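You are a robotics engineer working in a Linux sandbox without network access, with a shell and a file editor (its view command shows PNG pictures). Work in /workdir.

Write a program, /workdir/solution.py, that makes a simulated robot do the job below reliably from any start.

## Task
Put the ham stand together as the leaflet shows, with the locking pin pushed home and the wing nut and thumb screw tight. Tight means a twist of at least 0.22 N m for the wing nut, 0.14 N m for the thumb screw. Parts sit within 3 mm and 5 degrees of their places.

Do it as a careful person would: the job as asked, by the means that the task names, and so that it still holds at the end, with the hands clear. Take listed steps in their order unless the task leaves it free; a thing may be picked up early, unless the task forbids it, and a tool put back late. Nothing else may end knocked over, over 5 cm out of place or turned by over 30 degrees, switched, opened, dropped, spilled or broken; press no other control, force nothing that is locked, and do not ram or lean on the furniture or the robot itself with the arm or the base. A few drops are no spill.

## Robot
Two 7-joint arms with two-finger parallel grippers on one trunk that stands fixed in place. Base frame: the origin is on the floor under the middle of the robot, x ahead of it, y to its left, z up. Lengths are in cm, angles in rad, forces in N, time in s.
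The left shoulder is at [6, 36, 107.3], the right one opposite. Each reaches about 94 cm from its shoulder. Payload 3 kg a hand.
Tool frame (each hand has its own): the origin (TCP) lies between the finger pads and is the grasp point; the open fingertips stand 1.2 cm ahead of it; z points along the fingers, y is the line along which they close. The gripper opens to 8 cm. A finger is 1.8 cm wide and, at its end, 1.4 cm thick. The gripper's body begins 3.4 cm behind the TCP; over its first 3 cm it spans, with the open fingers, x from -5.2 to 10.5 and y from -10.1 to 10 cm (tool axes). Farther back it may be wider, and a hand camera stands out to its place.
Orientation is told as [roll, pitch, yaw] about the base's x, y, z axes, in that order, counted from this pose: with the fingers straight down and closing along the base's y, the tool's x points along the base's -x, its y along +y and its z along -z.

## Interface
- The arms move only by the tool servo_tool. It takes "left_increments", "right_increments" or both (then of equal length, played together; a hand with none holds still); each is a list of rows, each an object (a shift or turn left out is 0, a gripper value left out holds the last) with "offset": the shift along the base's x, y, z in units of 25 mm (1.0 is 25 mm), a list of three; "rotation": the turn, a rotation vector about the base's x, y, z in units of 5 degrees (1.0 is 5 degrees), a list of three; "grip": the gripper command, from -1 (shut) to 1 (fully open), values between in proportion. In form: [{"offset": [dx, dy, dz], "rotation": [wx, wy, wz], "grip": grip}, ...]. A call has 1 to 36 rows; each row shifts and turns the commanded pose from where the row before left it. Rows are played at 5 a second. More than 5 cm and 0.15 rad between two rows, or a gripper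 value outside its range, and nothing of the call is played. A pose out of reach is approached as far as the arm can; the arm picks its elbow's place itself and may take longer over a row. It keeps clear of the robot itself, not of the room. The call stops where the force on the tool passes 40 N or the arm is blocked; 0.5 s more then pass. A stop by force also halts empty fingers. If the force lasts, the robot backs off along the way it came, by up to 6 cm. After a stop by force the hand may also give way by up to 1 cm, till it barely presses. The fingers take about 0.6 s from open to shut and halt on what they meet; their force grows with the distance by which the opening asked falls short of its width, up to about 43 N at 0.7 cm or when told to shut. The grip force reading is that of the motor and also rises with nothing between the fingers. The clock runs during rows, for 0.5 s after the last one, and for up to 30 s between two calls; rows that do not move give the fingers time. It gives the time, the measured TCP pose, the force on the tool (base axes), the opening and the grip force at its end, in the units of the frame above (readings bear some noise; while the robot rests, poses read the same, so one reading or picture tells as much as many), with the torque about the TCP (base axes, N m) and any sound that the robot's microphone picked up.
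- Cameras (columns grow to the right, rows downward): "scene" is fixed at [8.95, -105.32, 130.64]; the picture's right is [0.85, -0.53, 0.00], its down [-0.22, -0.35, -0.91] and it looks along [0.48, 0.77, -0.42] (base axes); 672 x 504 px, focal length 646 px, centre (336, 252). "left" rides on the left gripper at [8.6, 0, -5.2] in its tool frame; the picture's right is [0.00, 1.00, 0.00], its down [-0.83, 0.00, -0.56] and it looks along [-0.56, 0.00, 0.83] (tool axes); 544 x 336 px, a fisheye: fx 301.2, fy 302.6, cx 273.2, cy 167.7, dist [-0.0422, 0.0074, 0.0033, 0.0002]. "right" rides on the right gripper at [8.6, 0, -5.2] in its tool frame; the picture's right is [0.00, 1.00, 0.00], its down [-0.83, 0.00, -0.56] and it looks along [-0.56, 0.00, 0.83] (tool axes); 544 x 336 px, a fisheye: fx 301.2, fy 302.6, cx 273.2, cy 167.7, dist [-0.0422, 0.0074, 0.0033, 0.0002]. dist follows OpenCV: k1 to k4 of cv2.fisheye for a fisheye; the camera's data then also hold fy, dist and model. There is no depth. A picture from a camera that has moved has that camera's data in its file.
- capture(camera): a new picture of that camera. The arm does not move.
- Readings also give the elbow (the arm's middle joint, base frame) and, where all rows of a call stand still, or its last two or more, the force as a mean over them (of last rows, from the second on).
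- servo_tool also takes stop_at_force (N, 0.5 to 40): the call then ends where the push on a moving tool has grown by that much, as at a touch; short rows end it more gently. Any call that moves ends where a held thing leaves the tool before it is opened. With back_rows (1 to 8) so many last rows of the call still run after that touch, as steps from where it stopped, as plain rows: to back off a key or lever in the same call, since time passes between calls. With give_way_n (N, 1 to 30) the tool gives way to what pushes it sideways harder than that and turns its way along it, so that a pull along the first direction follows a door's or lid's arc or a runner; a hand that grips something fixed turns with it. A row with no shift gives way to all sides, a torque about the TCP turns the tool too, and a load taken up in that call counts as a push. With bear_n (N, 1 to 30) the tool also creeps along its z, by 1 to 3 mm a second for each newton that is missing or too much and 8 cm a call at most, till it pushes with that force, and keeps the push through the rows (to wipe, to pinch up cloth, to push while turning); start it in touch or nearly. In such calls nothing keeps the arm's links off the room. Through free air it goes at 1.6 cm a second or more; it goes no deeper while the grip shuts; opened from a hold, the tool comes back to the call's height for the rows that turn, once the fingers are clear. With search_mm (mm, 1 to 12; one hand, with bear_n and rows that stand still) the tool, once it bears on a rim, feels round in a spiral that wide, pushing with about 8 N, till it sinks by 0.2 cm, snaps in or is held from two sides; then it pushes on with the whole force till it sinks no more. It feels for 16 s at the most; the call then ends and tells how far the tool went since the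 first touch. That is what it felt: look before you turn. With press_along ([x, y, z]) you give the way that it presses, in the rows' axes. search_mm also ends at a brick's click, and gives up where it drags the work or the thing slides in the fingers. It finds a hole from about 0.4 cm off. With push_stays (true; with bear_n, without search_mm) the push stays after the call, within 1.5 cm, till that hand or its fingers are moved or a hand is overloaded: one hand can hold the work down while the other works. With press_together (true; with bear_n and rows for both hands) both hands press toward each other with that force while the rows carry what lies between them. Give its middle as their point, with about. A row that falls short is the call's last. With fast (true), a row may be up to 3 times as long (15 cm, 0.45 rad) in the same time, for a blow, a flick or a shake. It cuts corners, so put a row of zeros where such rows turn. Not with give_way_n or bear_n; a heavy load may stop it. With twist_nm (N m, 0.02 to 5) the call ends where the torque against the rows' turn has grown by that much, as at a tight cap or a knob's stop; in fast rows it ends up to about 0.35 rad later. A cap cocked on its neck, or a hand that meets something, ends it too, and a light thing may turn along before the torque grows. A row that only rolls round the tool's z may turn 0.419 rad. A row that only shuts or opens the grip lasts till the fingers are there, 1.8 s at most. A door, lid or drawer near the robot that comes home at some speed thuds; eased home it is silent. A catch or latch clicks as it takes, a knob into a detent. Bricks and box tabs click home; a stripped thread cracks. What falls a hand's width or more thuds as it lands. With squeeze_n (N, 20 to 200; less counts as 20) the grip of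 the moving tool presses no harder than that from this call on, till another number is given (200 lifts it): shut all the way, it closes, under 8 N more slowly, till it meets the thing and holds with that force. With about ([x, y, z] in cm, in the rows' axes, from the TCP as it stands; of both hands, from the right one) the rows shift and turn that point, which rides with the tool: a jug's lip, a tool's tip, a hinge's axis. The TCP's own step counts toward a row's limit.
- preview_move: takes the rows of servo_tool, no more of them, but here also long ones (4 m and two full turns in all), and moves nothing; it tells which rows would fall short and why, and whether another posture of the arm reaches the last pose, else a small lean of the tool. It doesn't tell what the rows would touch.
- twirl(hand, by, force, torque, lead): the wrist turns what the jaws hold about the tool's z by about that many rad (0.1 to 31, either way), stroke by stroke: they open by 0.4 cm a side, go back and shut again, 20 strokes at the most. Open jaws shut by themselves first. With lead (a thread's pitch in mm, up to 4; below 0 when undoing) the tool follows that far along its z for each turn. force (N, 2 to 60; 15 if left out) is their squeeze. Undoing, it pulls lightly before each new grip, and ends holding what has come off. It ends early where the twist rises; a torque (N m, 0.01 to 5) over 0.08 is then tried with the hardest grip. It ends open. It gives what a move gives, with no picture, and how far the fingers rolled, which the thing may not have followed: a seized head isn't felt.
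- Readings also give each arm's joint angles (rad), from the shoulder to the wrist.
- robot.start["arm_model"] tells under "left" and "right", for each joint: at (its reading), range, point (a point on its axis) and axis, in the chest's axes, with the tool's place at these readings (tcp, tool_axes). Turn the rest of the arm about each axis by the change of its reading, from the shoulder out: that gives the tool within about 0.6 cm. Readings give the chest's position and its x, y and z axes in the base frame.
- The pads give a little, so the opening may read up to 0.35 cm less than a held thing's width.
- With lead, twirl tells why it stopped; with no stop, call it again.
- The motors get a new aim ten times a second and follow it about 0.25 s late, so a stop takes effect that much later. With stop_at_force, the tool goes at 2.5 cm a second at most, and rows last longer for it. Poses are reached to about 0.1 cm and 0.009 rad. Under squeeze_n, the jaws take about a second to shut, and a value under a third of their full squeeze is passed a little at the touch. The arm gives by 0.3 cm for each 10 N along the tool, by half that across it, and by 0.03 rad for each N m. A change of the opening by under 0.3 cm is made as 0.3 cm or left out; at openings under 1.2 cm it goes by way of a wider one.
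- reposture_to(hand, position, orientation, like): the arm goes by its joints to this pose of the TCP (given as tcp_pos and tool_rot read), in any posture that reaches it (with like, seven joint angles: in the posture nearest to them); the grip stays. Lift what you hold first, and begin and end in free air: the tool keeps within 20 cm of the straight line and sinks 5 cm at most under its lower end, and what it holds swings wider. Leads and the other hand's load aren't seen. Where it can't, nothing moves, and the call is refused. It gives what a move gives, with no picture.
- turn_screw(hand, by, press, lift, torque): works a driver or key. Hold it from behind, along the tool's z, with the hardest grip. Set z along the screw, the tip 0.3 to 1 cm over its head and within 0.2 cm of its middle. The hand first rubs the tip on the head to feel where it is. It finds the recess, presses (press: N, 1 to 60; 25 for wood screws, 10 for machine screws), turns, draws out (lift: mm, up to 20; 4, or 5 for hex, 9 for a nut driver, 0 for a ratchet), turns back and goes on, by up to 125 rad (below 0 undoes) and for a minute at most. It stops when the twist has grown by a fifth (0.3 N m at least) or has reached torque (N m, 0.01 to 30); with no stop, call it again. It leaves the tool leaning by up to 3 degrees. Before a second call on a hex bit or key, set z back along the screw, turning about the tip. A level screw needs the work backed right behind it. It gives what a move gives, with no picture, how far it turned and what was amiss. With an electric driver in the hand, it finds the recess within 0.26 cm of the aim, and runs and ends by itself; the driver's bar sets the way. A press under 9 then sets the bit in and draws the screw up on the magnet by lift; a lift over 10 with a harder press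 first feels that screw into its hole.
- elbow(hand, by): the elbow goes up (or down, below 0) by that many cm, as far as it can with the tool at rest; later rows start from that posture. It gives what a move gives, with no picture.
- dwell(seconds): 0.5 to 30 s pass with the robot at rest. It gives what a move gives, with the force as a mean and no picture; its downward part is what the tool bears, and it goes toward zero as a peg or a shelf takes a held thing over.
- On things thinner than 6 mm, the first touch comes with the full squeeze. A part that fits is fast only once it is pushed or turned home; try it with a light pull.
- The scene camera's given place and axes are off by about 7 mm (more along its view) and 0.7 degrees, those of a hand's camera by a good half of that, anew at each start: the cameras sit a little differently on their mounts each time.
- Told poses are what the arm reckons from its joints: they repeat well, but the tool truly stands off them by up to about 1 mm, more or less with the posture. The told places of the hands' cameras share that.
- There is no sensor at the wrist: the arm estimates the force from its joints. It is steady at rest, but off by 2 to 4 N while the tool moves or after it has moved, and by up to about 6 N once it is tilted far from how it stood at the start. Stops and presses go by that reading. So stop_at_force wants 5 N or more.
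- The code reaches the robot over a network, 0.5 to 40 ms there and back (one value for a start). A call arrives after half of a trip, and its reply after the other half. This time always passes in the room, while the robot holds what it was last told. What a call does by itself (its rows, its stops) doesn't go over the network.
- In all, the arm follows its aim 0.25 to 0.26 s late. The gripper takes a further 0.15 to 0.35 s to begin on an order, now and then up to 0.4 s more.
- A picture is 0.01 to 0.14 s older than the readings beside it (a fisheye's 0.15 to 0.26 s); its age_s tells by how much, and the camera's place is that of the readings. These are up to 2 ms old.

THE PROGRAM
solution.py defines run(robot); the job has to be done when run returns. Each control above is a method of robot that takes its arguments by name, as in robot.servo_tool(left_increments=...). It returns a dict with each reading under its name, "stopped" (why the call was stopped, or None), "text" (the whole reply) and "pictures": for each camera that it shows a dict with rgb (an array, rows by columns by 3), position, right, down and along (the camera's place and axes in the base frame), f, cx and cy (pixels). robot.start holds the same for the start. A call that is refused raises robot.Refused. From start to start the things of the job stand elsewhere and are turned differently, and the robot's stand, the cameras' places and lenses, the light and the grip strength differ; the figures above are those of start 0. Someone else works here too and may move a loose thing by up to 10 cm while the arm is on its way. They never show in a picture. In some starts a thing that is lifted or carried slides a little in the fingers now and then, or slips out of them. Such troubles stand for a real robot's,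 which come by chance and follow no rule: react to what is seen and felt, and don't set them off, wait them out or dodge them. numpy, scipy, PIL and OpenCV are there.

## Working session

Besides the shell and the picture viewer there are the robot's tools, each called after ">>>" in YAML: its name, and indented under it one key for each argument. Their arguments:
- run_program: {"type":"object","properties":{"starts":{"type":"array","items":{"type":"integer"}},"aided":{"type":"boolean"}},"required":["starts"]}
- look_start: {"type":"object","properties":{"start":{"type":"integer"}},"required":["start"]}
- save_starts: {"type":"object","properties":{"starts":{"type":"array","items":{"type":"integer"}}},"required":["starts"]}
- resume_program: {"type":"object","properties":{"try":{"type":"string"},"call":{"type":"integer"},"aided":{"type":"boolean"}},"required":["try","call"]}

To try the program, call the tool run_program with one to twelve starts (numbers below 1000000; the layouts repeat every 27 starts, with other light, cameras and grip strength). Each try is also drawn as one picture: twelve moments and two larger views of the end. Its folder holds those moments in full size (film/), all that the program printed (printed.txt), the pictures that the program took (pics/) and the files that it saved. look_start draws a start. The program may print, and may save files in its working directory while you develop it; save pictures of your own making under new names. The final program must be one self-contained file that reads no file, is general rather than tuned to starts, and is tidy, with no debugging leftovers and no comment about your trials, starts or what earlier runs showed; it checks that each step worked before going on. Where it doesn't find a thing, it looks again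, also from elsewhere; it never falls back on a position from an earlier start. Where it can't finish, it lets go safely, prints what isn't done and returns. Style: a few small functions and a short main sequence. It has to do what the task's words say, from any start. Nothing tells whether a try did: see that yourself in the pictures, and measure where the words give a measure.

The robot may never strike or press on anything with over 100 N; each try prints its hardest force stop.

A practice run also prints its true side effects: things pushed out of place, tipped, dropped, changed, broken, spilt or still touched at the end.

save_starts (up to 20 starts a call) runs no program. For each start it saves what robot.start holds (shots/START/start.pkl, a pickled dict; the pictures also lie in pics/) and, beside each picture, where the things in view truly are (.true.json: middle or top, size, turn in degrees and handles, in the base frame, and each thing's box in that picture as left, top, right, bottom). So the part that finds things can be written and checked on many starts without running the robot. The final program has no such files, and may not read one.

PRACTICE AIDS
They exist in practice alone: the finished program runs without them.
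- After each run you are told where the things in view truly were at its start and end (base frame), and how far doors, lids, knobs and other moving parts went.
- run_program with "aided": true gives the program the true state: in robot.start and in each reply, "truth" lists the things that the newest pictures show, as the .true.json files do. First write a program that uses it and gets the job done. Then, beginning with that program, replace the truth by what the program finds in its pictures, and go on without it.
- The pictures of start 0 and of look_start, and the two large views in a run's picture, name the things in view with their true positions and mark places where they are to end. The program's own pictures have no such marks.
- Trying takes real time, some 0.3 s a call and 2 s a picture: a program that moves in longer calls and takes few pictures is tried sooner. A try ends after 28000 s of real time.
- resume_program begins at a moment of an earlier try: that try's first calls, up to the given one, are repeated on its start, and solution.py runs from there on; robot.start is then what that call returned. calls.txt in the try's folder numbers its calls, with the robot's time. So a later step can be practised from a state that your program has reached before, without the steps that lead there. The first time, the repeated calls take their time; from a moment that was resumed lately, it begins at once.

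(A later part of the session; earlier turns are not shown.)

```bash
cd /workdir; cat src/a_geo.py src/b_parts.py
```

```text
"""Puts the ham stand together as its leaflet shows.  Lengths in cm; a pose is a 4 x 4 matrix."""
import collections
import contextlib
import functools
import itertools

import cv2
import numpy as np
from scipy.sparse.csgraph import dijkstra
from scipy.spatial import ConvexHull
from scipy.spatial.transform import Rotation

X, Y, Z = np.eye(3)


# ---------------------------------------------------------------- poses

def pose(at=(0, 0, 0), axes=None):
    out = np.eye(4)
    out[:3, 3] = at
    if axes is not None:
        out[:3, :3] = axes
    return out


def shift(x=0., y=0., z=0.):
    return pose((x, y, z))


def turn(axis, degrees):
    return pose(axes=Rotation.from_rotvec(unit(axis) * np.radians(degrees)).as_matrix())


@functools.cache
def turns(fold):
    """The turns about z after which a thing of so many folds looks alike."""
    return np.array([turn(Z, 360 * k / fold) for k in range(fold)])


def unit(v):
    return v / (np.linalg.norm(v, axis=-1, keepdims=True) + 1e-12)


def inv(p):
    return np.linalg.inv(p)


def carry(p, points):
    """Points given in the frame of a pose, or of each of many poses, in the outer frame."""
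    at = p[..., :3, 3]
    return np.asarray(points) @ np.swapaxes(p[..., :3, :3], -1, -2) + (at if p.ndim == 2 else at[..., None, :])


def nudge(p, step):
    """The pose shifted by step[:3] and turned about its own origin by the rotation vector step[3:]."""
    return pose(p[:3, 3] + step[:3], Rotation.from_rotvec(step[3:]).as_matrix() @ p[:3, :3])


def gap(a, b):
    """The step that nudges pose a into pose b."""
    return np.r_[b[:3, 3] - a[:3, 3], Rotation.from_matrix(b[:3, :3] @ a[:3, :3].T).as_rotvec()]


def apart(a, b):
    """Distance in cm and angle in degrees between two poses."""
    step = gap(a, b)
    return np.linalg.norm(step[:3]), np.degrees(np.linalg.norm(step[3:]))


def heading(p):
    return np.degrees(np.arctan2(p[1, 0], p[0, 0]))


# ---------------------------------------------------------------- shapes

def box(x0, x1, y0, y1, z0, z1):
    return np.array(list(itertools.product((x0, x1), (y0, y1), (z0, z1))), float)


def lathe(*profile, at=np.eye(4), n=24):
    """A round body about z from (radius, height) pairs."""
    a = (np.arange(n) + .5) * 2 * np.pi / n
    return carry(at, np.vstack([np.c_[r * np.cos(a), r * np.sin(a), np.full(n, h)] for r, h in profile]))


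def prism(axis, lo, hi, *outline):
    """An outline in the other two axes, drawn out along one axis."""
    return np.array([np.insert(np.array(p, float), axis, w) for p in outline for w in (lo, hi)])


def skin(corners, step):
    """Points spread over the surface of a convex body."""
    hull = ConvexHull(corners)
    points = [hull.points[hull.vertices]]
    for triangle in hull.points[hull.simplices]:
        n = int(np.ptp(triangle, axis=0).max() / step * 2) + 1
        points.append(np.array([(i, j, n - i - j) for i in range(n + 1) for j in range(n + 1 - i)]) @ triangle / n)
    points = np.vstack(points)
    return points[np.unique(np.floor(points / step), axis=0, return_index=True)[1]]


class Convex:
    def __init__(self, points):
        self.hull = ConvexHull(points)
        self.planes = self.hull.equations[np.unique(self.hull.equations.round(4) + 0., axis=0, return_index=True)[1]]

    def depth(self, points):
        """How far points lie outside (above 0) or inside."""
        return (points @ self.planes[:, :3].T + self.planes[:, 3]).max(-1)

    def span(self, points, rays):
        """Where rays enter and leave."""
        out = points @ self.planes[:, :3].T + self.planes[:, 3]
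        rate = rays @ self.planes[:, :3].T + 1e-9
        t = -out / rate
        return np.where(rate < 0, t, 0).max(1).clip(0), np.where(rate > 0, t, 1e9).min(1)

    def edges(self, step):
        """Rows of place, direction, the normals of both faces and the length that the row stands for."""
        hull = self.hull
        for face, (corners, others) in enumerate(zip(hull.simplices, hull.neighbors)):
            for k, other in enumerate(others):
                m, n = hull.equations[[face, other], :3]
                if face < other and m @ n < .9995:
                    a, b = hull.points[np.delete(corners, k)]
                    count = max(1, round(np.linalg.norm(b - a) / step))
                    for t in (np.arange(count) + .5) / count:
                        yield np.r_[a + t * (b - a), unit(b - a), m, n, np.linalg.norm(b - a) / count]


class Solid:
    """Convex bodies less convex hollows."""

    def __init__(self, bodies, hollows=()):
        self.bodies, self.hollows = [Convex(b) for b in bodies], [Convex(h) for h in hollows]
        self.corners = np.vstack(bodies)
        self.low, self.high = self.corners.min(0), self.corners.max(0)
        self.middle = (self.low + self.high) / 2
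        self.radius = np.linalg.norm(self.corners - self.middle, axis=1).max()

    def depth(self, points):
        depth = np.min([b.depth(points) for b in self.bodies], 0)
        return np.max([depth] + [-h.depth(points) for h in self.hollows], 0)

    def hides(self, points, eye):
        rays = unit(eye - points)
        start = points + .04 * rays
        hollows = [h.span(start, rays) for h in self.hollows]
        hidden = np.zeros(len(points), bool)
        for body in self.bodies:
            enter, leave = body.span(start, rays)
            for lo, hi in hollows * 2:
                enter = np.where((lo <= enter + .01) & (hi > enter), hi, enter)
            hidden |= (leave > enter + .02) & (enter < np.linalg.norm(eye - points, axis=1))
        return hidden


class Shape(Solid):
    """A solid with the edges that a camera can see of it."""

    def __init__(self, bodies, hollows=(), step=.3):
        super().__init__(bodies, hollows)
        rows = np.array([row for c in self.bodies + self.hollows for row in c.edges(step)])
        at, way, m = rows[:, :3], rows[:, 3:6], rows[:, 6:9]
        ring = [at + .015 * (np.cos(a) * m + np.sin(a) * np.cross(way, m)) for a in np.arange(.05, 6.3, np.pi / 18)]
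        filled = np.mean([self.depth(p) < 0 for p in ring], 0)
        sharp = abs(filled - .5) > .07
        keep = (filled > .02) & (filled < .98) & (sharp | ((m * rows[:, 9:12]).sum(1) > .85))
        self.rows, self.sharp = rows[keep], sharp[keep]

    def outline(self, eye):
        """The edge rows seen from a place in the shape's own frame."""
        toward = eye - self.rows[:, :3]
        rim = ((toward * self.rows[:, 6:9]).sum(1) > 0) != ((toward * self.rows[:, 9:12]).sum(1) > 0)
        rows = self.rows[self.sharp | rim]
        return rows[~self.hides(rows[:, :3], eye)]



# ---------------------------------------------------------------- the hand

HAND = [np.vstack([box(-1.9, 1.9, -10.2, 10.2, -3.5, -3.4), box(-3.1, 3.1, -10.2, 10.2, -10, -7.5)]),
        box(-5.4, -3, -1.5, 1.5, -8.6, -4.8), box(7.3, 11, -1.5, 1.5, -8.4, -4.7),
        prism(1, -1.2, 1.2, (3, -10.3), (3, -8.3), (8, -6.3), (8, -8.3))]
FINGER = [box(-.9, .9, 0, 1.4, -.45, 1.25), prism(0, -1, 1, (.3, -.45), (1.4, -.45), (2.6, -2.2), (2.6, -3.4), (.8, -3.4))]
HAND_SKIN = np.vstack([skin(body, 1.2) for body in HAND])
FINGER_SKIN = np.vstack([skin(body, .5) for body in FINGER])


def fingers(width):
    return [turn(Z, side) @ shift(y=width / 2) for side in (0, 180)]


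def hand_points(width):
    return np.vstack([HAND_SKIN] + [carry(finger, FINGER_SKIN) for finger in fingers(width)])


# ---------------------------------------------------------------- the parts

ROUND = 12
SLACK = .8


class Kind(Shape):
    """A part that goes home along its own -z by a stroke and looks alike after one of so many folds about z.

    A pinch is where the jaws can take it: a point, the line of closing, the width there and a cost;
    a low one may also be taken so far aside, with the pads' corners.
    A rest is a turn after which it lies still on a level top; a small part may also lean in any way.
    The first so many rests are steady enough to put it down in.  A plain part shows nothing but its rim.
    """

    def __init__(self, bodies, hollows=(), fold=1, stroke=0., pinches=(), rests=((X, 0),), steady=1, step=.2, plain=False):
        super().__init__(bodies, hollows, step)
        self.fold, self.stroke, self.steady = fold, stroke, steady
        self.sharp &= not plain
        self.skin = np.vstack([skin(body, .8) for body in bodies])
        self.grasps = [grasp for pinch in pinches for grasp in self.grasps_at(*pinch)]
        self.rests = self.leans = [self.lowered(turn(*rest)) for rest in rests]
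        if self.radius < 3 and len(rests) > 1:
            self.leans = [self.lowered(turn(X, tilt) @ turn(Z, spin)) for tilt in range(0, 181, 20)
                          for spin in range(0, 360 // fold if tilt % 180 else 1, 30)]

    def grasps_at(self, at, across, width, cost, aside=0.):
        """Tool poses all round a pinch at which the hand stays clear of the rest of the part."""
        points, across = hand_points(width + SLACK), unit(np.array(across))
        places = [(aside, .95), (-aside, .95)] if aside else [(0, .4), (0, .7), (0, .95)]
        for side, angle, (x, lead) in itertools.product((1, -1), range(0, 360, 15), places):
            ahead = turn(across, angle)[:3, :3] @ unit(np.cross(across, np.cross(across, Y if across[2] > .8 else Z)))
            tool = pose(at, np.c_[np.cross(side * across, ahead), side * across, ahead]) @ shift(x, 0, -lead)
            if (self.fold % 2 or across[2] or side > 0) and self.depth(carry(tool, points)).min() > .1:
                back = max(3.5, 2.5 - carry(inv(tool), self.skin)[abs(carry(inv(tool), self.skin)[:, 0]) < 2.2, 2].min())
                yield Grasp(tool, width, back, cost + 2 * lead ** 2)

    def lowered(self, at):
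        """The part so turned, on a level top, with its middle over the origin."""
        return shift(*-carry(at, self.middle)[:2], -carry(at, self.corners)[:, 2].min()) @ at

    def headings(self, rests, degrees):
        """The rests, turned in steps to every heading that looks different."""
        poses = []
        for rest in rests:
            arc = 360 / self.fold if abs(rest[2, 2]) > .99 else 360
            count = 1 if arc == 360 / ROUND else int(np.ceil(arc / degrees))
            poses += [turn(Z, yaw) @ rest for yaw in np.arange(count) * arc / count]
        return poses


Grasp = collections.namedtuple('Grasp', 'tool width back cost')
RING = shift(3.05, 0, 3.72) @ turn(Y, 90)
WING = np.array([(.7, .25), (1.6, .47), (1.96, 1.38), (1.84, 2.28), (1.33, 2.28), (.7, 1.24)])


def tray(x, y, r, z):
    """A flat rectangle with rounded corners."""
    return np.vstack([lathe((r, z), at=shift(a * (x - r), b * (y - r)), n=16) for a in (1, -1) for b in (1, -1)])


BLOCK = Kind([prism(0, -3, 3, (-1.18, 0), (1.41, 0), (1.41, 1.2), (-.38, 4.53), (-1.18, 4.53)), box(-2.48, 2.48, -.69, .69, -1.55, 0)],
             stroke=1.65, pinches=[((0, -.6, 3.7), X, 6, .3), ((0, -.4, 3), X, 6, 0), ((0, -.1, 1.8), X, 6, 0), ((0, .115, .5), Y, 2.6, 1.5)],
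             rests=[(X, 0), (X, 90), (X, -118.2), (Y, 90), (Y, -90)], steady=5)
SPIKE = Kind([lathe((.54, 0), (.54, 1.6)), lathe((1.19, 1.6), (1.19, 2.8), (.5, 3.1)), lathe((.5, 3.1), (.15, 4.6))],
             fold=ROUND, stroke=1.6, pinches=[((0, 0, 2.55), Y, 2.36, 0)], rests=[(X, 0), (X, 68)], step=.15)
DISH = Kind([np.vstack([tray(5.48, 3.48, .75, 2), tray(5.35, 3.35, .65, 0)])], [np.vstack([tray(5.38, 3.38, .7, 2), tray(5.08, 3.05, .45, .12)])],
            fold=2, stroke=.3, pinches=[((0, 0, 1.3), Y, 7, 0), ((3, 0, 1.3), Y, 7, .5), ((-3, 0, 1.3), Y, 7, .5)], step=.3)
UPRIGHT = Kind([box(-2.5, 2.5, -1.5, 1.5, 0, 20), prism(1, -1.5, 1.5, (2.5, 14.07), (7.2, 18.67), (7.2, 20), (2.5, 20)),
                lathe((.31, 20), (.31, 22.13), at=shift(-.6)), lathe((.2, 20), (.2, 20.95), at=shift(2))],
               [lathe((.52, -1.5), (.52, 1.5), at=shift(z=4.2) @ turn(X, 90))], stroke=6, step=.3,
               pinches=[((x, 0, z), Y, 3, 0) for x, z in ((1, 18.8), (-1, 18.8), (4, 18.8), (-1, 15), (-1, 11))]
               + [((0, 0, z), X, 5, 0) for z in (12.5, 9.5)] + [((0, 0, z), X, 5, 1) for z in (6, 2.5)],
               rests=[(X, 0), (X, 90), (X, -90), (Y, -90)], steady=3)
PIN = Kind([lathe((.3, 0), (.435, .43), (.435, 5.47)), lathe((.8, 5.47), (.99, 6.3), (.99, 9.27), (.69, 9.7))],
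           fold=ROUND, stroke=5.5, pinches=[((0, 0, 7), Y, 1.96, 0)], rests=[(X, 90)], plain=True)
COLLAR = Kind([box(-4.75, 4.75, -1.5, 1.5, 0, .4), lathe((3.31, -1.1), (3.31, 1.1), at=RING, n=48), lathe((.96, 6.8), (.96, 7.9), at=shift(3.05))],
              [lathe((.455, 0), (.455, .4), at=shift(-2.95)), lathe((.35, 0), (.35, .4), at=shift(-.35)),
               lathe((3, -1.1), (3, 1.1), at=RING, n=48), lathe((.43, 6.3), (.43, 7.9), at=shift(3.05))],
              stroke=2.13, pinches=[((3.05, 0, 6.7), X, 2.2, 0), ((3.05, 3.1, 3.72), X, 2.2, .5), ((3.05, -3.1, 3.72), X, 2.2, .5)],
              rests=[(X, 0), (X, 56.4), (X, -56.4), (Y, -132), (Y, 95)])
WASHER = Kind([lathe((1.225, 0), (1.225, .4))], [lathe((.45, 0), (.45, .4))],
              fold=ROUND, stroke=1.73, pinches=[((0, 0, .1), Y, 2.45, 0), ((0, 0, .4), Y, 2.45, 4)], step=.15)
NUT = Kind([lathe((.91, 0), (.755, 1.22))] + [prism(1, -.17, .17, *WING * (side, 1)) for side in (1, -1)], [lathe((.43, 0), (.43, 1.22))],
           fold=2, stroke=1.33, rests=[(X, 118.9), (X, 0), (X, 97)], steady=3, step=.12,
           pinches=[((0, 0, 1.6), X, 3.94, 0), ((0, 0, 1.35), X, 3.94, .1), ((0, 0, 1.38), X, 3.94, .5, .5),
                    ((0, 0, 1.4), (1, .2, 0), 3.92, 2), ((0, 0, 1.4), (1, -.2, 0), 3.92, 2),
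                    ((0, -.47, .84), (0, .483, .875), 1.9, 2), ((0, 0, .8), Z, 1.62, 2), ((.35, 0, 1), Z, 1.85, 4)])
SCREW = Kind([lathe((.37, 0), (.37, 2.42)), lathe((.79, 2.42), (.79, 2.98)), lathe((1.49, 2.98), (1.49, 4.18))],
             fold=ROUND, stroke=2.4, pinches=[((0, 0, 3.55), Y, 2.9, 0), ((0, 0, 1.3), Y, .72, 5)], rests=[(X, 68.6), (X, 180)], steady=2, step=.15, plain=True)

BASE = Shape([box(-20, 20, -7.49, 7.49, 0, 2.8), box(-17.2, -9.8, -3.125, 3.125, 2.8, 7)],
             [box(-16.17, -10.83, -1.56, 1.56, 1, 7), box(-5.63, 5.63, -3.64, 3.64, 2.55, 2.8),
              lathe((.54, -3.125), (.54, 3.125), at=shift(-13.5, 0, 5.2) @ turn(X, 90)), lathe((.65, .8), (.65, 2.8), at=shift(12.5))]
             + [box(9.94, 15.06, y - .76, y + .76, 1.1, 2.8) for y in (-4.7, 4.7)], step=.5)
BOARD = Shape([box(-17.5, 17.5, -12.5, 12.5, 0, 1.4), box(-16.1, -8.7, 5.85, 11.15, 1.4, 3.4),
               box(13.35, 15.65, 1.85, 4.15, 1.4, 2.2), box(13.35, 15.65, -4.65, -2.35, 1.4, 2.6),
               box(9.7, 10.45, -9.85, -6.15, 1.4, 2.2), box(11.15, 11.9, -9.85, -6.15, 1.4, 2.2),
               box(3.55, 6.45, -9.95, -9.15, 1.4, 3.2), box(4.35, 5.65, -3.25, -2.35, 1.4, 3.2)],
              [box(-14.98, -9.82, 6.92, 10.08, 1.4, 3.4)]
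              + [box(x - 2.53, x + 2.53, 9.15, 10.65, .5, 1.4) for x in (4.5, 12.5)], step=.5)

# Where the board's holders keep their parts.
HOLDERS = {
    'first block': shift(12.5, 9.8, 2.1), 'second block': shift(4.5, 9.8, 2.1), 'spike': shift(14.5, 3, .6),
    'upright': shift(-12.4, 8.5, 1.35), 'pin': shift(5, -1.05, 3.2) @ turn(X, 90), 'washer': shift(10.8, -8, 2.2),
    'thumb screw': shift(14.5, -3.5, .4),
}

# Name: kind, the part that takes it, and its place in that part's frame; in the leaflet's order.
LEAFLET = {
    'first block': (BLOCK, 'base', shift(12.5, -4.7, 2.83)),
    'second block': (BLOCK, 'base', shift(12.5, 4.7, 2.83) @ turn(Z, 180)),
    'spike': (SPIKE, 'base', shift(12.5, 0, 1.2)),
    'dish': (DISH, 'base', shift(0, 0, 2.5)),
    'upright': (UPRIGHT, 'base', shift(-13.5, 0, 1)),
    'pin': (PIN, 'base', shift(-13.5, 2.33, 5.2) @ turn(X, 90)),
    'collar': (COLLAR, 'upright', shift(2.35, 0, 20)),
    'washer': (WASHER, 'upright', shift(-.6, 0, 20.4)),
    'wing nut': (NUT, 'upright', shift(-.6, 0, 20.8)),
    'thumb screw': (SCREW, 'collar', shift(3.05, 0, 5.5)),
}
```

```bash
cd /workdir; cat src/c_arm.py
```

```text
# ---------------------------------------------------------------- the arms

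MARGIN = 1.6
BACK = 4.


class Trouble(Exception):
    """A step did not work."""


class NoWay(Trouble):
    """An arm cannot get to a pose."""


class Thing:
    """A shape and where it is."""

    def __init__(self, name, shape, at):
        self.name, self.shape, self.pose = name, shape, at

    @property
    def middle(self):
        return carry(self.pose, self.shape.middle)

    def nudge(self, step):
        """Shifts it and turns it about its middle."""
        self.pose = nudge(self.pose @ shift(*self.shape.middle), step) @ shift(*-self.shape.middle)


def clearance(points, things, radii=0., far=3.):
    """For each set of points, or of balls, how far it stays from the things; no more than far is told."""
    flat, radii = points.reshape(-1, 3), np.broadcast_to(radii, points.shape[:-1]).ravel()
    least, low, high = np.full(len(flat), far), points.min(-2), points.max(-2)
    reach = far + radii.max()
    for thing in things:
        corners = carry(thing.pose, thing.shape.corners)
        lo, hi = corners.min(0) - reach, corners.max(0) + reach
        near = np.flatnonzero(np.repeat(((high > lo) & (low < hi)).all(-1), points.shape[-2]))
        near = near[((flat[near] > lo) & (flat[near] < hi)).all(1)]
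        if len(near):
            least[near] = np.minimum(least[near], thing.shape.depth(carry(inv(thing.pose), flat[near])) - radii[near])
    return least.reshape(points.shape[:-1]).min(-1)


class Chain:
    """The kinematics of one arm, for many postures at once."""
    RADII = np.array([6.5, 5.5, 5.5, 6.5, 6.2, 6.5, 6.8, 6.8, 8.5])

    def __init__(self, start, side):
        model, chest = start['arm_model'][side], pose(start['chest position'], np.transpose(start['chest axes']))
        self.at, (self.low, self.high) = np.array(model['at']), np.transpose(model['range'])
        self.points, self.axes = carry(chest, model['point']), unit(np.array(model['axis']) @ chest[:3, :3].T)
        self.tool, self.mirror = read_pose(start, side), np.sign(self.axes[0, 2])
        self.low, self.high = self.low + (.2, .1, 1.5, .55, .9, .9, .12), self.high - (.2, .1, 1.5, .15, .9, .15, .12)

    def forward(self, q):
        """The tool's poses, and a point and the axis of each joint."""
        frame, points, axes = np.tile(np.eye(4), (len(q), 1, 1)), [], []
        for point, axis, angle in zip(self.points, self.axes, (q - self.at).T[..., None, None]):
            points.append(carry(frame, point[None])[:, 0])
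            axes.append(frame[:, :3, :3] @ axis)
            spin = np.zeros((4, 4))
            spin[:3] = np.c_[np.cross(np.eye(3), axis), np.cross(point, axis)]
            frame = frame @ (np.eye(4) + np.sin(angle) * spin + (1 - np.cos(angle)) * (spin @ spin))
        return frame @ self.tool, np.stack(points, 1), np.stack(axes, 1)

    def seed(self, tools):
        """Elbow-up postures that point the arm at the tools and roll the hand like them."""
        way = tools[:, :3, 3] - 20 * tools[:, :3, 2] - self.points[0]
        q = np.tile([0, .4, 0, 1.7, 0, 1.5, 0], (len(tools), 1))
        q[:, 0] = np.arctan2(way[:, 1], way[:, 0]) * self.mirror
        now, _, axes = self.forward(q)
        spin = tools[:, :3, :3] @ np.swapaxes(now[:, :3, :3], 1, 2)
        sine = (axes[:, 6] * np.cross(np.swapaxes(now[:, :3, :3], 1, 2), np.swapaxes(tools[:, :3, :3], 1, 2)).sum(1)).sum(1)
        cosine = np.trace(spin, axis1=1, axis2=2) - (now[:, :3, 2] * tools[:, :3, 2]).sum(1)
        middle = (self.low[6] + self.high[6]) / 2
        q[:, 6] = (np.arctan2(sine, cosine) - middle + np.pi) % (2 * np.pi) + middle - np.pi
        return q

    def solve(self, tools, q=None, pull=.1, rounds=16):
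        """Postures that come nearest to the tool poses, and the strain in each: infinite where it falls short."""
        q = self.seed(tools) if q is None else np.array(np.broadcast_to(q, (len(tools), 7)))
        for left in range(rounds, -1, -1):
            now, points, axes = self.forward(q)
            miss = np.c_[(tools - now)[:, :3, 3] / 30, np.cross(now[:, :3, :3], tools[:, :3, :3], axis=1).sum(2) / 2]
            if left:
                rates = np.concatenate([np.cross(axes, now[:, None, :3, 3] - points) / 30, axes], 2)
                ease = -pull * (left > 4) * q * (0, 0, 1, 0, .5, 0, 0)
                wanted = miss - (ease[:, None] @ rates)[:, 0]
                rates = rates * np.where((q <= self.low) | (q >= self.high), .1 if left % 4 else 1, 1)[..., None]
                step = ease + (rates @ np.linalg.solve(np.swapaxes(rates, 1, 2) @ rates + .003 * np.eye(6), wanted[..., None]))[..., 0]
                q = (q + step / np.maximum(1, abs(step).max(1, keepdims=True) / .4)).clip(self.low, self.high)
        room = np.minimum(q - self.low, self.high - q)
        strain = ((1 - room / .4).clip(0) ** 2).sum(1) + .3 * (q[:, 2] ** 2 + q[:, 4] ** 2)
        facing = (now[:, :3, :3] * tools[:, :3, :3]).sum((1, 2)) > 2
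        return q, np.where((np.linalg.norm(miss, axis=1) < .003) & facing, strain, np.inf)

    def balls(self, q):
        """Where the balls lie that enclose the wrist and the forearm."""
        tool, points, axes = self.forward(q)
        forearm = [points[:, 5] + self.mirror * (inward * axes[:, 5] - back * axes[:, 4])
                   for back, inward in ((0, 0), (0, 7.5), (9, 6.5), (19, 2), (28, 0))]
        return np.stack([tool[:, :3, 3] - back * tool[:, :3, 2] for back in (14, 19, 25)] + forearm + [points[:, 3]], 1)


def read_pose(reply, side):
    return pose(reply[side + '_tcp_pos'], Rotation.from_euler('xyz', reply[side + '_tool_rot']).as_matrix()) @ turn(Y, 180)


def row_for(a, b):
    step = gap(a, b)
    return dict(offset=list(step[:3] / 2.5), rotation=list(np.degrees(step[3:]) / 5))


def jaws(width):
    return dict(grip=float(np.clip(width / 4 - 1, -1, 1)))


class Arm:
    """One arm: its latest readings, what it holds, and its moves."""

    def __init__(self, robot, side):
        self.robot, self.side, self.chain = robot, side, Chain(robot.start, side)
        self.held = self.hold = self.leg = None
        self.shunned = []
        self.note(robot.start)
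        lens = robot.start['pictures'][side]
        self.mount = inv(self.tool) @ pose(lens['position'], Rotation.from_matrix(np.c_[lens['right'], lens['down'], lens['along']]).as_matrix())

    def note(self, reply):
        side = self.side
        self.tool, self.joints = read_pose(reply, side), np.array(reply[side + '_joint angles'])
        self.width = reply[side + '_grip_width']
        if self.held:
            self.held.pose = self.tool @ self.hold
            if self.width < self.leg.grasp.width - .55:
                name, self.held = self.held.name, None
                raise Trouble('the %s has slipped out' % name)
        return reply

    def play(self, rows, **options):
        return self.note(self.robot.servo_tool(**{self.side + '_increments': rows}, **options))

    def follow(self, poses, **options):
        """Takes the tool through poses that lie a row apart.  Tells why it was stopped, if it was."""
        for first in range(0, len(poses), 36):
            piece = list(poses[first:first + 36])
            rows = [row_for(a, b) for a, b in zip([self.tool if first == 0 else poses[first - 1]] + piece, piece)]
            stopped = self.play(rows, **options)['stopped']
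            if stopped:
                return stopped

    def move(self, to, step=2., **options):
        """A straight move."""
        return self.follow(between([self.tool, to], step), **options)

    def settle(self, to):
        """Goes to a pose near by as exactly as the joints' steps allow."""
        for _ in range(5):
            self.move(to, step=.4)
            if apart(self.tool, to)[0] < .045:
                break

    def bear(self, way, newtons, rows=8, **options):
        """Creeps on till the hand pushes with a force."""
        return self.play([{}] * rows, bear_n=newtons, press_along=list(way), **options)

    def twist(self, count):
        """The torque about the upright, as a mean of some readings at rest."""
        return np.mean([self.robot.dwell(seconds=.5)[self.side + '_wrist_torque'][2] for _ in range(count)])

    def roll(self, degrees, pace, before=(), after=(), **options):
        """Rolls the tool about its own z, by so many degrees a row."""
        count = int(abs(degrees) / pace) + 1
        return self.play([*before, *[dict(rotation=list(self.tool[:3, 2] * degrees / count / 5))] * count, *after], **options)['stopped']

    def wrist_room(self):
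        """How many degrees the tool can still roll about its own z: back and on."""
        return sorted(np.degrees(self.chain.mirror * (limit[6] - self.joints[6])) for limit in (self.chain.low, self.chain.high))

    def grip(self, width, **options):
        self.play([jaws(width), {}], **options)

    def body(self, tool=None):
        """This arm as a thing in the other one's way: as it stands, or as it would at a tool pose, with some margin."""
        tool, q, margin = (self.tool, self.joints[None], 0) if tool is None else (tool, self.chain.solve(tool[None])[0], 1)
        balls = carry(inv(tool), self.chain.balls(q)[0])
        cube = lathe((.5, -1), (1.05, -.45), (1.05, .45), (.5, 1), n=8)
        bodies = HAND + [carry(finger, body) for finger in fingers(self.width) for body in FINGER]
        return Thing(self.side + ' arm', Solid(bodies + [at + r * cube for at, r in zip(balls, self.chain.RADII + margin)]), tool)

    def room(self, q, things, tools=None, width=None):
        """The clearance of the arm, and of what it holds, in each of these postures."""
        points = hand_points(self.width if width is None else width)
        if self.held:
            points = np.vstack([points, carry(self.hold, self.held.shape.skin)])
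        tools = self.chain.forward(q)[0] if tools is None else tools
        return np.minimum(clearance(carry(tools, points), things), clearance(self.chain.balls(q), things, self.chain.RADII))

    def route(self, to, end, things):
        """The shortest clear chain of straight joint moves to a posture, by way of postures round both ends and high between them."""
        scattered = np.random.default_rng(0).normal((-.5, 0, 1), 1, (60, 3)) * np.linspace(1.5, 9, 60)[:, None]
        offsets = np.vstack([np.outer((3, 6, 10, 15, 22, 30), Z), scattered])
        middle = (self.joints + end) / 2
        high = shift(-8, 0, 20) @ self.chain.forward(middle[None])[0][0]
        nodes = np.vstack([self.chain.solve(np.array([shift(*offset) @ at for offset in offsets[::k]]), q)[0]
                           for at, q, k in ((self.tool, self.joints, 1), (to, end, 1), (high, middle, 3))])
        nodes = np.vstack([self.joints, end, nodes[self.room(nodes, things) > MARGIN]])
        rooms = self.room(nodes, things)
        rooms[:2] -= .1 + abs(rooms[:2]) / 2
        lengths = np.linalg.norm((nodes[:, None] - nodes) * (1, 1, .7, .7, .4, .4, .2), axis=2) + .1

        @functools.cache
        def clear(a, b):
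            way = abs(nodes[b] - nodes[a]).max()
            share = np.linspace(0, 1, int(way / .03) + 3)
            needed = np.minimum(np.minimum(rooms[a] + 3 * way * share, rooms[b] + 3 * way * (1 - share)), MARGIN - .1)
            q = nodes[a] + share[:, None] * (nodes[b] - nodes[a])
            return all((self.room(q[k::3], things) >= needed[k::3]).all() for k in (1, 0, 2))

        for _ in range(600):
            before, path = dijkstra(lengths, indices=0, return_predecessors=True)[1], [1]
            if before[1] < 0:
                break
            while path[0]:
                path.insert(0, before[path[0]])
            edges = sorted(zip(path, path[1:]), key=lambda edge: rooms[list(edge)].min())
            blocked = next((edge for edge in edges if not clear(*edge)), None)
            if not blocked:
                return nodes[path]
            lengths[blocked] = 0
            lengths[:, [node for node in blocked if node > 1]] *= 1.1
        raise NoWay('the %s arm finds no free way' % self.side)

    def travel(self, to, things):
        """Goes to a pose round whatever is in the way."""
        for _ in range(3):
            (end,), (strain,) = self.chain.solve(to[None], self.chain.solve((to @ shift(z=BACK))[None])[0], pull=0)
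            if np.isinf(strain):
                raise NoWay('the %s arm cannot reach' % self.side)
            corners, poses = self.route(to, end, things), [self.tool]
            for a, b in zip(corners, corners[1:]):
                tools = self.chain.forward(np.linspace(a, b, 30))[0]
                errors = np.linspace(gap(tools[0], poses[-1]), gap(tools[-1], to) * (b == end).all(), 30)
                poses += between([nudge(*pair) for pair in zip(tools, errors)], 3.)
            stopped = self.follow(poses[1:])
            if stopped:
                raise Trouble(stopped)
            distance, angle = apart(self.tool, to)
            if distance < .4 and angle < 2:
                return
        raise NoWay('the %s arm falls short' % self.side)


def between(poses, step):
    """Poses along a path, at most step cm and 7 degrees apart and closer at its ends; the first is left out."""
    steps = np.array([gap(a, b) for a, b in zip(poses, poses[1:])])
    along = np.r_[0, np.cumsum(np.maximum(np.linalg.norm(steps[:, :3], axis=1) / step, np.linalg.norm(steps[:, 3:], axis=1) / .12) + 1e-6)]
    for count in itertools.count(max(1, int(along[-1]))):
        pace = np.minimum(np.minimum(np.arange(count) + 1, count - np.arange(count)) * max(.3, .6 / step), 1)
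        if pace.sum() >= along[-1]:
            break
    places = np.interp(np.cumsum(pace) / pace.sum() * along[-1], along, np.arange(len(poses)))
    return [nudge(poses[k], steps[k] * (place - k)) for place in places for k in [min(int(place), len(steps) - 1)]]
```

```bash
cd /workdir; cat src/d_see.py src/e_plan.py
```

```text
# ---------------------------------------------------------------- seeing

FINGER_SOLID = Solid(FINGER)
FAINT, UNSEEN, SEEN, SURE = .22, .26, .32, .42
DICE = np.random.default_rng(0).normal(size=(1500, 6)) * np.linspace(0, 1, 1500)[:, None] ** .15


class View:
    """A picture from a hand's camera, taken at rest."""

    def __init__(self, arm):
        arm.note(arm.robot.dwell(seconds=.5))
        self.lens = arm.robot.capture(camera=arm.side)['pictures'][arm.side]
        self.arm, self.tool, self.error = arm, arm.tool, np.zeros(6)
        self.blinds = [Thing('finger', FINGER_SOLID, arm.tool @ finger) for finger in fingers(arm.width)]
        self.image = cv2.GaussianBlur(255 * (self.lens['rgb'].astype(np.float32) / 255) ** 1.5, (0, 0), .7)
        self.size = np.array(self.image.shape[1::-1])
        self.discount([])

    @property
    def camera(self):
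        return nudge(self.tool @ self.arm.mount, self.error) if self.error.any() else self.tool @ self.arm.mount

    def project(self, x, y, z):
        """The columns and rows of points that are given in the camera's frame."""
        lens, r = self.lens, np.sqrt(x * x + y * y) + 1e-6
        angle = np.arctan2(r, z)
        square, bent = np.minimum(angle, 1.3) ** 2, 0
        for k in lens['dist'][::-1]:
            bent = (bent + float(k)) * square
        bent = (bent + 1) * angle / r
        return x * bent * float(lens['f']) + float(lens['cx']), y * bent * float(lens['fy']) + float(lens['cy'])

    def pixels(self, points):
        return np.stack(self.project(*carry(inv(self.camera), points).T), -1)

    def covers(self, points, margin):
        pixels = self.pixels(points)
        return ((pixels > -margin) & (pixels < self.size - 1 + margin)).all(-1)

    def sees(self, points, others):
        """Which of the points are in the picture and not hidden."""
        eye, seen = self.camera[:3, 3], self.covers(points, -4)
        rays = unit(points - eye)
        for other in list(others) + self.blinds:
            to = other.middle - eye
            near = np.flatnonzero(seen & (to @ to - (rays @ to) ** 2 < other.shape.radius ** 2))
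            if len(near):
                back = inv(other.pose)
                seen[near] = ~other.shape.hides(carry(back, points[near]), carry(back, eye))
        return seen

    def outline(self, thing, others=None):
        """The points of a thing's edges that it and the others don't hide, their pixels, the edges' normals and lengths."""
        rows = thing.shape.outline(carry(inv(thing.pose), self.camera[:3, 3]))
        if others is not None:
            rows = rows[self.sees(carry(thing.pose, rows[:, :3]), [other for other in others if other is not thing])]
        points = carry(thing.pose, rows[:, :3])
        pixels = self.pixels(points)
        along = (self.pixels(points + .01 * rows[:, 3:6] @ thing.pose[:3, :3].T) - pixels) * 100
        return points, pixels, unit(along)[:, ::-1] * (1, -1), np.linalg.norm(along, axis=1) * rows[:, 12]

    def offsets(self, pixels, normals, reach):
        """How far along each normal the picture has its edge, and how clear that is, from 0 to 1."""
        steps = np.arange(-reach - 1, reach + 1.01, .5)
        lines = pixels[:, None] + steps[:, None] * normals[:, None]
        lines = [(lines + k * normals[:, None, ::-1] * (1, -1)).astype(np.float32) for k in (-1, 0, 1)]
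        profile = np.mean([cv2.remap(self.image, line, None, cv2.INTER_LINEAR, borderMode=cv2.BORDER_REPLICATE) for line in lines], 0)
        slope = np.linalg.norm(profile[:, 2:] - profile[:, :-2], axis=2) / (2 * np.sqrt(profile.mean((1, 2)) + 8))[:, None]
        peak = (slope[:, 1:-1] >= slope[:, :-2]) & (slope[:, 1:-1] > slope[:, 2:])
        merit = peak * np.sqrt(slope[:, 1:-1]) * np.exp(-(steps[2:-2] / reach) ** 2)
        row, best = np.arange(len(pixels)), merit.argmax(1)
        a, b, c = (slope[row, best + k] for k in range(3))
        offset = steps[best + 2] + (.25 * (a - c) / np.minimum(a - 2 * b + c, -1e-6)).clip(-.5, .5)
        return offset, (merit[row, best] > 0) * (b > .12) * b / (b + .4)

    def discount(self, things):
        """Leaves what these things cover out of the edge maps; of a wide slab, only its rim."""
        self.maps, self.covered = {}, np.zeros(self.size[::-1], np.uint8)
        for thing in things + self.blinds:
            for body in thing.shape.bodies:
                corners = carry(thing.pose, body.hull.points)
                if body.hull.area > 1000:
                    _, pixels, normals, lengths = self.outline(thing, [])
                    ends = pixels[:, None] + (lengths[:, None] * normals[:, ::-1] * (1, -1))[:, None] * [[-.5], [.5]]
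                    cv2.polylines(self.covered, ends.round().astype(np.int32), False, 1, 2)
                elif self.covers(corners, 20).any():
                    rim = cv2.convexHull(self.pixels(corners).round().astype(np.int32))
                    cv2.polylines(cv2.fillConvexPoly(self.covered, rim, 1), [rim], True, 1, 2)

    def edge_maps(self, reach):
        """For eight directions: how much more of such an edge lies within reach of a pixel than is usual there."""
        if reach not in self.maps:
            rows, columns = np.gradient(self.image, axis=(0, 1))
            square = ((columns + 1j * rows) ** 2).sum(2) / (cv2.blur(self.image.mean(2), (9, 9)) + 8)
            slope, angle = np.sqrt(abs(square)).astype(np.float32), np.angle(square) / 2
            grid, across = np.mgrid[:self.size[1], :self.size[0]][::-1], np.array([np.cos(angle), np.sin(angle)])
            crest = np.all([slope >= cv2.remap(slope, *(grid + k * across).astype(np.float32), cv2.INTER_LINEAR) for k in (1, -1)], 0)
            maps, crest = [], crest & (self.covered == 0)
            for way in np.arange(8) * np.pi / 8:
                edges = crest * (slope > .12) * slope / (slope + .4) * np.exp(-6 * np.sin(angle - way) ** 2)
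                near = cv2.dilate(edges.astype(np.float32), cv2.getStructuringElement(cv2.MORPH_ELLIPSE, (2 * reach - 1,) * 2))
                maps.append(cv2.GaussianBlur(near, (0, 0), .3 + reach / 3) - .7 * cv2.GaussianBlur(near, (0, 0), 4 * reach) - .03)
            self.maps[reach] = np.pad((np.array(maps) * (self.covered == 0))[:, 2:-2, 2:-2], ((0, 0), (2, 2), (2, 2)))
        return self.maps[reach]

    def matches(self, thing, steps, blur, count, others=None):
        """The edge maps' values at so many points of a thing's outline, after each of many small steps of it."""
        points, _, normals, lengths = self.outline(thing, others)
        if lengths.sum() < 20:
            return np.zeros((len(steps), 0), np.float32)
        picks = np.searchsorted(np.cumsum(lengths), np.arange(.5, count) / count * lengths.sum())
        points, ways = points[picks], np.round(np.arctan2(*normals[picks].T[::-1]) * 8 / np.pi).astype(np.int32) % 8
        back, (width, height) = inv(self.camera), map(int, self.size)
        maps = self.edge_maps(int(np.clip(blur * self.lens['f'] / np.linalg.norm(carry(back, thing.middle)) + 1, 2, 5)))
        rates = np.concatenate([np.tile(np.eye(3)[:, None], (1, count, 1)), np.cross(np.eye(3)[:, None], points - thing.middle)])
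        rates = np.concatenate([rates @ back[:3, :3].T, carry(back, points)[None]]).transpose(2, 0, 1)
        columns, rows = self.project(*np.c_[steps, np.ones(len(steps))].astype(np.float32) @ rates.astype(np.float32))
        columns, rows = ((at + .5).clip(0, most - 1).astype(np.int32) for at, most in ((columns, width), (rows, height)))
        return maps.take((ways * height + rows) * width + columns)


def merits(thing, steps, views, *options):
    """How strongly the pictures speak for a thing after each of many steps."""
    values = np.hstack([np.zeros((len(steps), 0), np.float32)] + [view.matches(thing, steps, *options) for view in views])
    return values.sum(1) / np.sqrt((values != 0).sum(1) + 40)


def search(shape, poses, spots, step, views, count):
    """So many different poses, out of all poses at all spots, in which a shape matches the pictures best."""
    found, best = [], []
    cells = np.unique(np.floor((spots - spots.min(0, initial=1e3)) / max(13, 1.2 * shape.radius)), axis=0, return_inverse=True)[1]
    for near in (spots[cells == cell] for cell in set(cells)):
        seeing = [view for view in views if view.covers(near, 0).any()]
        for at in poses:
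            scores = merits(Thing('', shape, shift(*near.mean(0)) @ at), np.c_[near - near.mean(0), 0 * near], seeing, .6 * step, 40)
            found += [(scores[k], near[k], at) for k in np.argsort(-scores)[:3]]
    for _, spot, at in sorted(found, key=lambda entry: -entry[0]):
        if all(mismatch(shape, shift(*spot) @ at, other) > 2.5 * step for other in best):
            best.append(shift(*spot) @ at)
            if len(best) == count:
                break
    return best


def mismatch(shape, a, b):
    """How far at most the corners of a shape in one pose are from any in another."""
    corners = shape.corners[::1 + len(shape.corners) // 24]
    return np.linalg.norm(carry(a, corners)[:, None] - carry(b, shape.corners), axis=2).min(1).max()


def spread(shifts, turns, frame=np.eye(4)):
    """How far a pose may be off: cm along the axes of a frame and degrees about them."""
    return np.kron(np.eye(2), frame[:3, :3]) * np.r_[np.broadcast_to(shifts, 3), np.radians(np.broadcast_to(turns, 3))]


def rough_fit(thing, loose, views, others):
    """Moves a thing, within its spread, to about where its edges match the pictures best."""
    x = np.zeros(6)
    for scale in (1.3, .6, .3):
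        steps = scale * DICE
        scores = merits(thing, steps @ loose.T, views, .3 * scale * abs(loose[:3]).max(), 100, others) - .03 * ((x + steps) ** 2).sum(1)
        x += steps[scores.argmax()]
        thing.nudge(loose @ steps[scores.argmax()])


def fit(loose, views, others, reaches=(4, 3, 2, 1.5), calibrate=False):
    """Moves things, given with their spreads, until their edges lie on those in the pictures.

    Each outline may look a little swollen, and the cameras' mounts are fitted too if asked.
    Tells for each thing how well it agrees, from 0 to 1; one that is out of sight gets a middling score.
    """
    arms = list(dict.fromkeys(view.arm for view in views)) if calibrate else []
    spreads = dict(loose) | {view: spread(.04, .05) for view in views[len(views) == 1:]} | {arm: spread(.5, .6) for arm in arms}
    columns = {key: slice(6 * k, 6 * k + 6) for k, key in enumerate(spreads)}
    x, scores = np.zeros(6 * len(spreads) + len(loose)), np.full(len(loose), UNSEEN)
    for reach in reaches:
        parts = []
        for view, (k, thing) in itertools.product(views, enumerate(loose)):
            points, pixels, normals, lengths = view.outline(thing, others)
            if len(points):
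                pull = np.stack([((view.pixels(points + .01 * e) - pixels) * normals).sum(1) * 100 for e in np.eye(3)], 1)
                rates = np.zeros((len(points), len(x)))
                rates[:, -1 - k] = .6 * np.tanh(((pixels - pixels.mean(0)) * normals).sum(1) / 3)
                about_eye = -np.c_[pull, np.cross(points - view.camera[:3, 3], pull)]
                for key, rate in ((thing, np.c_[pull, np.cross(points - thing.middle, pull)]), (view, about_eye),
                                  (view.arm, about_eye @ np.kron(np.eye(2), view.tool[:3, :3]))):
                    if key in spreads:
                        rates[:, columns[key]] = rate @ spreads[key]
                parts.append((rates, *view.offsets(pixels, normals, reach), np.minimum(lengths / 4, 1), np.full(len(points), k)))
        if not parts:
            break
        rates, offsets, clear, lengths, owners = map(np.concatenate, zip(*parts))
        step = np.zeros(len(x))
        for _ in range(6):
            weights = clear * lengths / (1 + ((offsets - rates @ step) / (reach / 3)) ** 2) ** 2
            step = np.linalg.solve(rates.T @ (rates * weights[:, None]) + np.eye(len(x)), rates.T @ (weights * offsets) - x)
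        x[:-len(loose)] += step[:-len(loose)]
        for key in spreads:
            change = spreads[key] @ step[columns[key]]
            if key in loose:
                key.nudge(change)
            elif key in arms:
                key.mount = nudge(key.mount, change)
            else:
                key.error = key.error + change
        hits = clear * lengths * np.exp(-(offsets - rates @ step) ** 2)
        scores = (np.bincount(owners, hits, len(loose)) + 8 * UNSEEN) / (np.bincount(owners, lengths, len(loose)) + 8)
    for view in views:
        view.error = np.zeros(6)
    return scores


# ---------------------------------------------------------------- planning

Stop = collections.namedtuple('Stop', 'pose way cost fold keep_out', defaults=(0, None, ()))
Leg = collections.namedtuple('Leg', 'cost arm grasp source target')
NO_LEG = Leg(np.inf, None, None, None, None)
LIFT = 3.5 * Z


def tool_costs(arm, tools, widths, way, things):
    """The cost of bringing the open hand to each pose from behind, and of drawing it away along the way."""
    costs, least, tight = np.full(len(tools), np.inf), np.ones(len(tools)), np.zeros(len(tools))
    good = np.flatnonzero(tools[:, 2, 2] < .1)
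    if len(good):
        good = good[clearance(carry(tools[good], np.vstack(HAND)), things, far=.5) > .08]
    q = np.zeros((len(tools), 7))
    if len(good):
        q[good], costs[good] = arm.chain.solve(tools[good])
    for moved in (tools, tools @ shift(z=-BACK), shift(*way) @ tools, tools @ shift(z=-BACK / 3), shift(*.4 * unit(way)) @ tools):
        for width in set(widths[np.isfinite(costs)]):
            good = np.flatnonzero(np.isfinite(costs) & (widths == width))
            there, strain = arm.chain.solve(moved[good], q[good], pull=0, rounds=4)
            room = np.minimum(clearance(carry(moved[good], hand_points(width + SLACK)), things, far=.6),
                              clearance(arm.chain.balls(there), things, arm.chain.RADII, far=.6))
            least[good] = np.minimum(least[good], room + .4 * (moved is tools))
            tight[good] = np.maximum(tight[good], .1 - room)
            costs[good] = np.where(room > -.08, np.maximum(costs[good], strain), np.inf)
    good = np.flatnonzero(np.isfinite(costs))
    if len(good):
        costs[good] += 3 * (clearance(carry(shift(z=5) @ tools[good] @ shift(z=-BACK), HAND_SKIN), things, far=1.) < 1)
    for tool in arm.shunned:
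        costs += 5 * np.exp(-((tools - tool) ** 2 * (4, 4, 4, .05)).sum((1, 2)))
    return costs + 1.5 * (1 + tools[:, 2, 2]) + 8 * (1 - least / .6).clip(0) ** 2 + 100 * tight


def visit(arm, kind, stop, grasps, things):
    """What it costs an arm to hold a part at a stop by each grasp, and the best of the like poses of the part."""
    likes = stop.pose @ turns(stop.fold or kind.fold)
    tools = (likes @ np.array([grasp.tool for grasp in grasps])[:, None]).reshape(-1, 4, 4)
    widths = np.repeat([grasp.width for grasp in grasps], len(likes))
    costs = tool_costs(arm, tools, widths, stop.way, [*things, *stop.keep_out]).reshape(-1, len(likes))
    return costs.min(1) + [grasp.cost for grasp in grasps], likes[costs.argmin(1)]


def plan(arms, kind, source, target, waysides, things, apt=lambda arm, grasp: True):
    """The first carry of the cheapest chain found that takes a part from source to target by wayside stops."""
    tables = collections.defaultdict(lambda: np.full(len(kind.grasps), np.nan))

    def costs(arm, stop, which):
        table = tables[arm, id(stop)]
        new = which[np.isnan(table[which])]
        if len(new):
            table[new] = visit(arm, kind, stop, [kind.grasps[k] for k in new], things)[0]
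        return table[which]

    def carry_by(arm, a, b):
        which = np.flatnonzero([b is not target or apt(arm, grasp) for grasp in kind.grasps])
        which = which[np.isfinite(costs(arm, b if b is target else a, which))]
        if not len(which):
            return NO_LEG
        total = costs(arm, a, which) + costs(arm, b, which) + b.cost
        return Leg(total.min(), arm, kind.grasps[which[total.argmin()]], a, b)

    def leg(a, b):
        return min((carry_by(arm, a, b) for arm in arms), key=lambda option: option.cost)

    first = leg(source, target)
    best, ahead, behind = first.cost, [], []
    for count, stop in enumerate(waysides):
        if best < 6 + count / 6:
            break
        ahead.append(leg(source, stop))
        behind.append(leg(stop, target))
        if ahead[-1].cost + behind[-1].cost < best:
            best, first = ahead[-1].cost + behind[-1].cost, ahead[-1]
    if best < np.inf:
        return first
    ahead, behind = (sorted((a for a in legs if a.cost < np.inf), key=lambda a: a.cost) for legs in (ahead, behind))
    for a, b in sorted(itertools.product(ahead, behind), key=lambda pair: pair[0].cost + pair[1].cost):
        if leg(a.target, b.source).cost < np.inf:
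            return a
    return NO_LEG


def waysides(kind, tops, things):
    """Free places on level tops where a part can be put down for a new grasp; the handiest first."""
    stops = []
    for top, spots in tops:
        for spot, rest in itertools.product(spots, kind.headings(kind.rests[:kind.steady], 30)):
            at = top.pose @ shift(*spot) @ rest
            points = carry(at, kind.skin)
            feet = carry(inv(top.pose), points[points[:, 2] < points[:, 2].min() + .1]) - spot
            borne = feet[top.shape.depth(feet + spot - .2 * Z) < 0]
            steady = len(borne) == len(feet) or len(borne) > 2 and (borne.min(0)[:2] < -1.2).all() and (borne.max(0)[:2] > 1.2).all()
            if steady and clearance(points[None] + .7 * Z, things)[0] > .6:
                stops.append(Stop(at, LIFT, 2 + np.hypot(at[0, 3] - 55, at[1, 3]) / 20))
    return sorted(stops, key=lambda stop: stop.cost)
```

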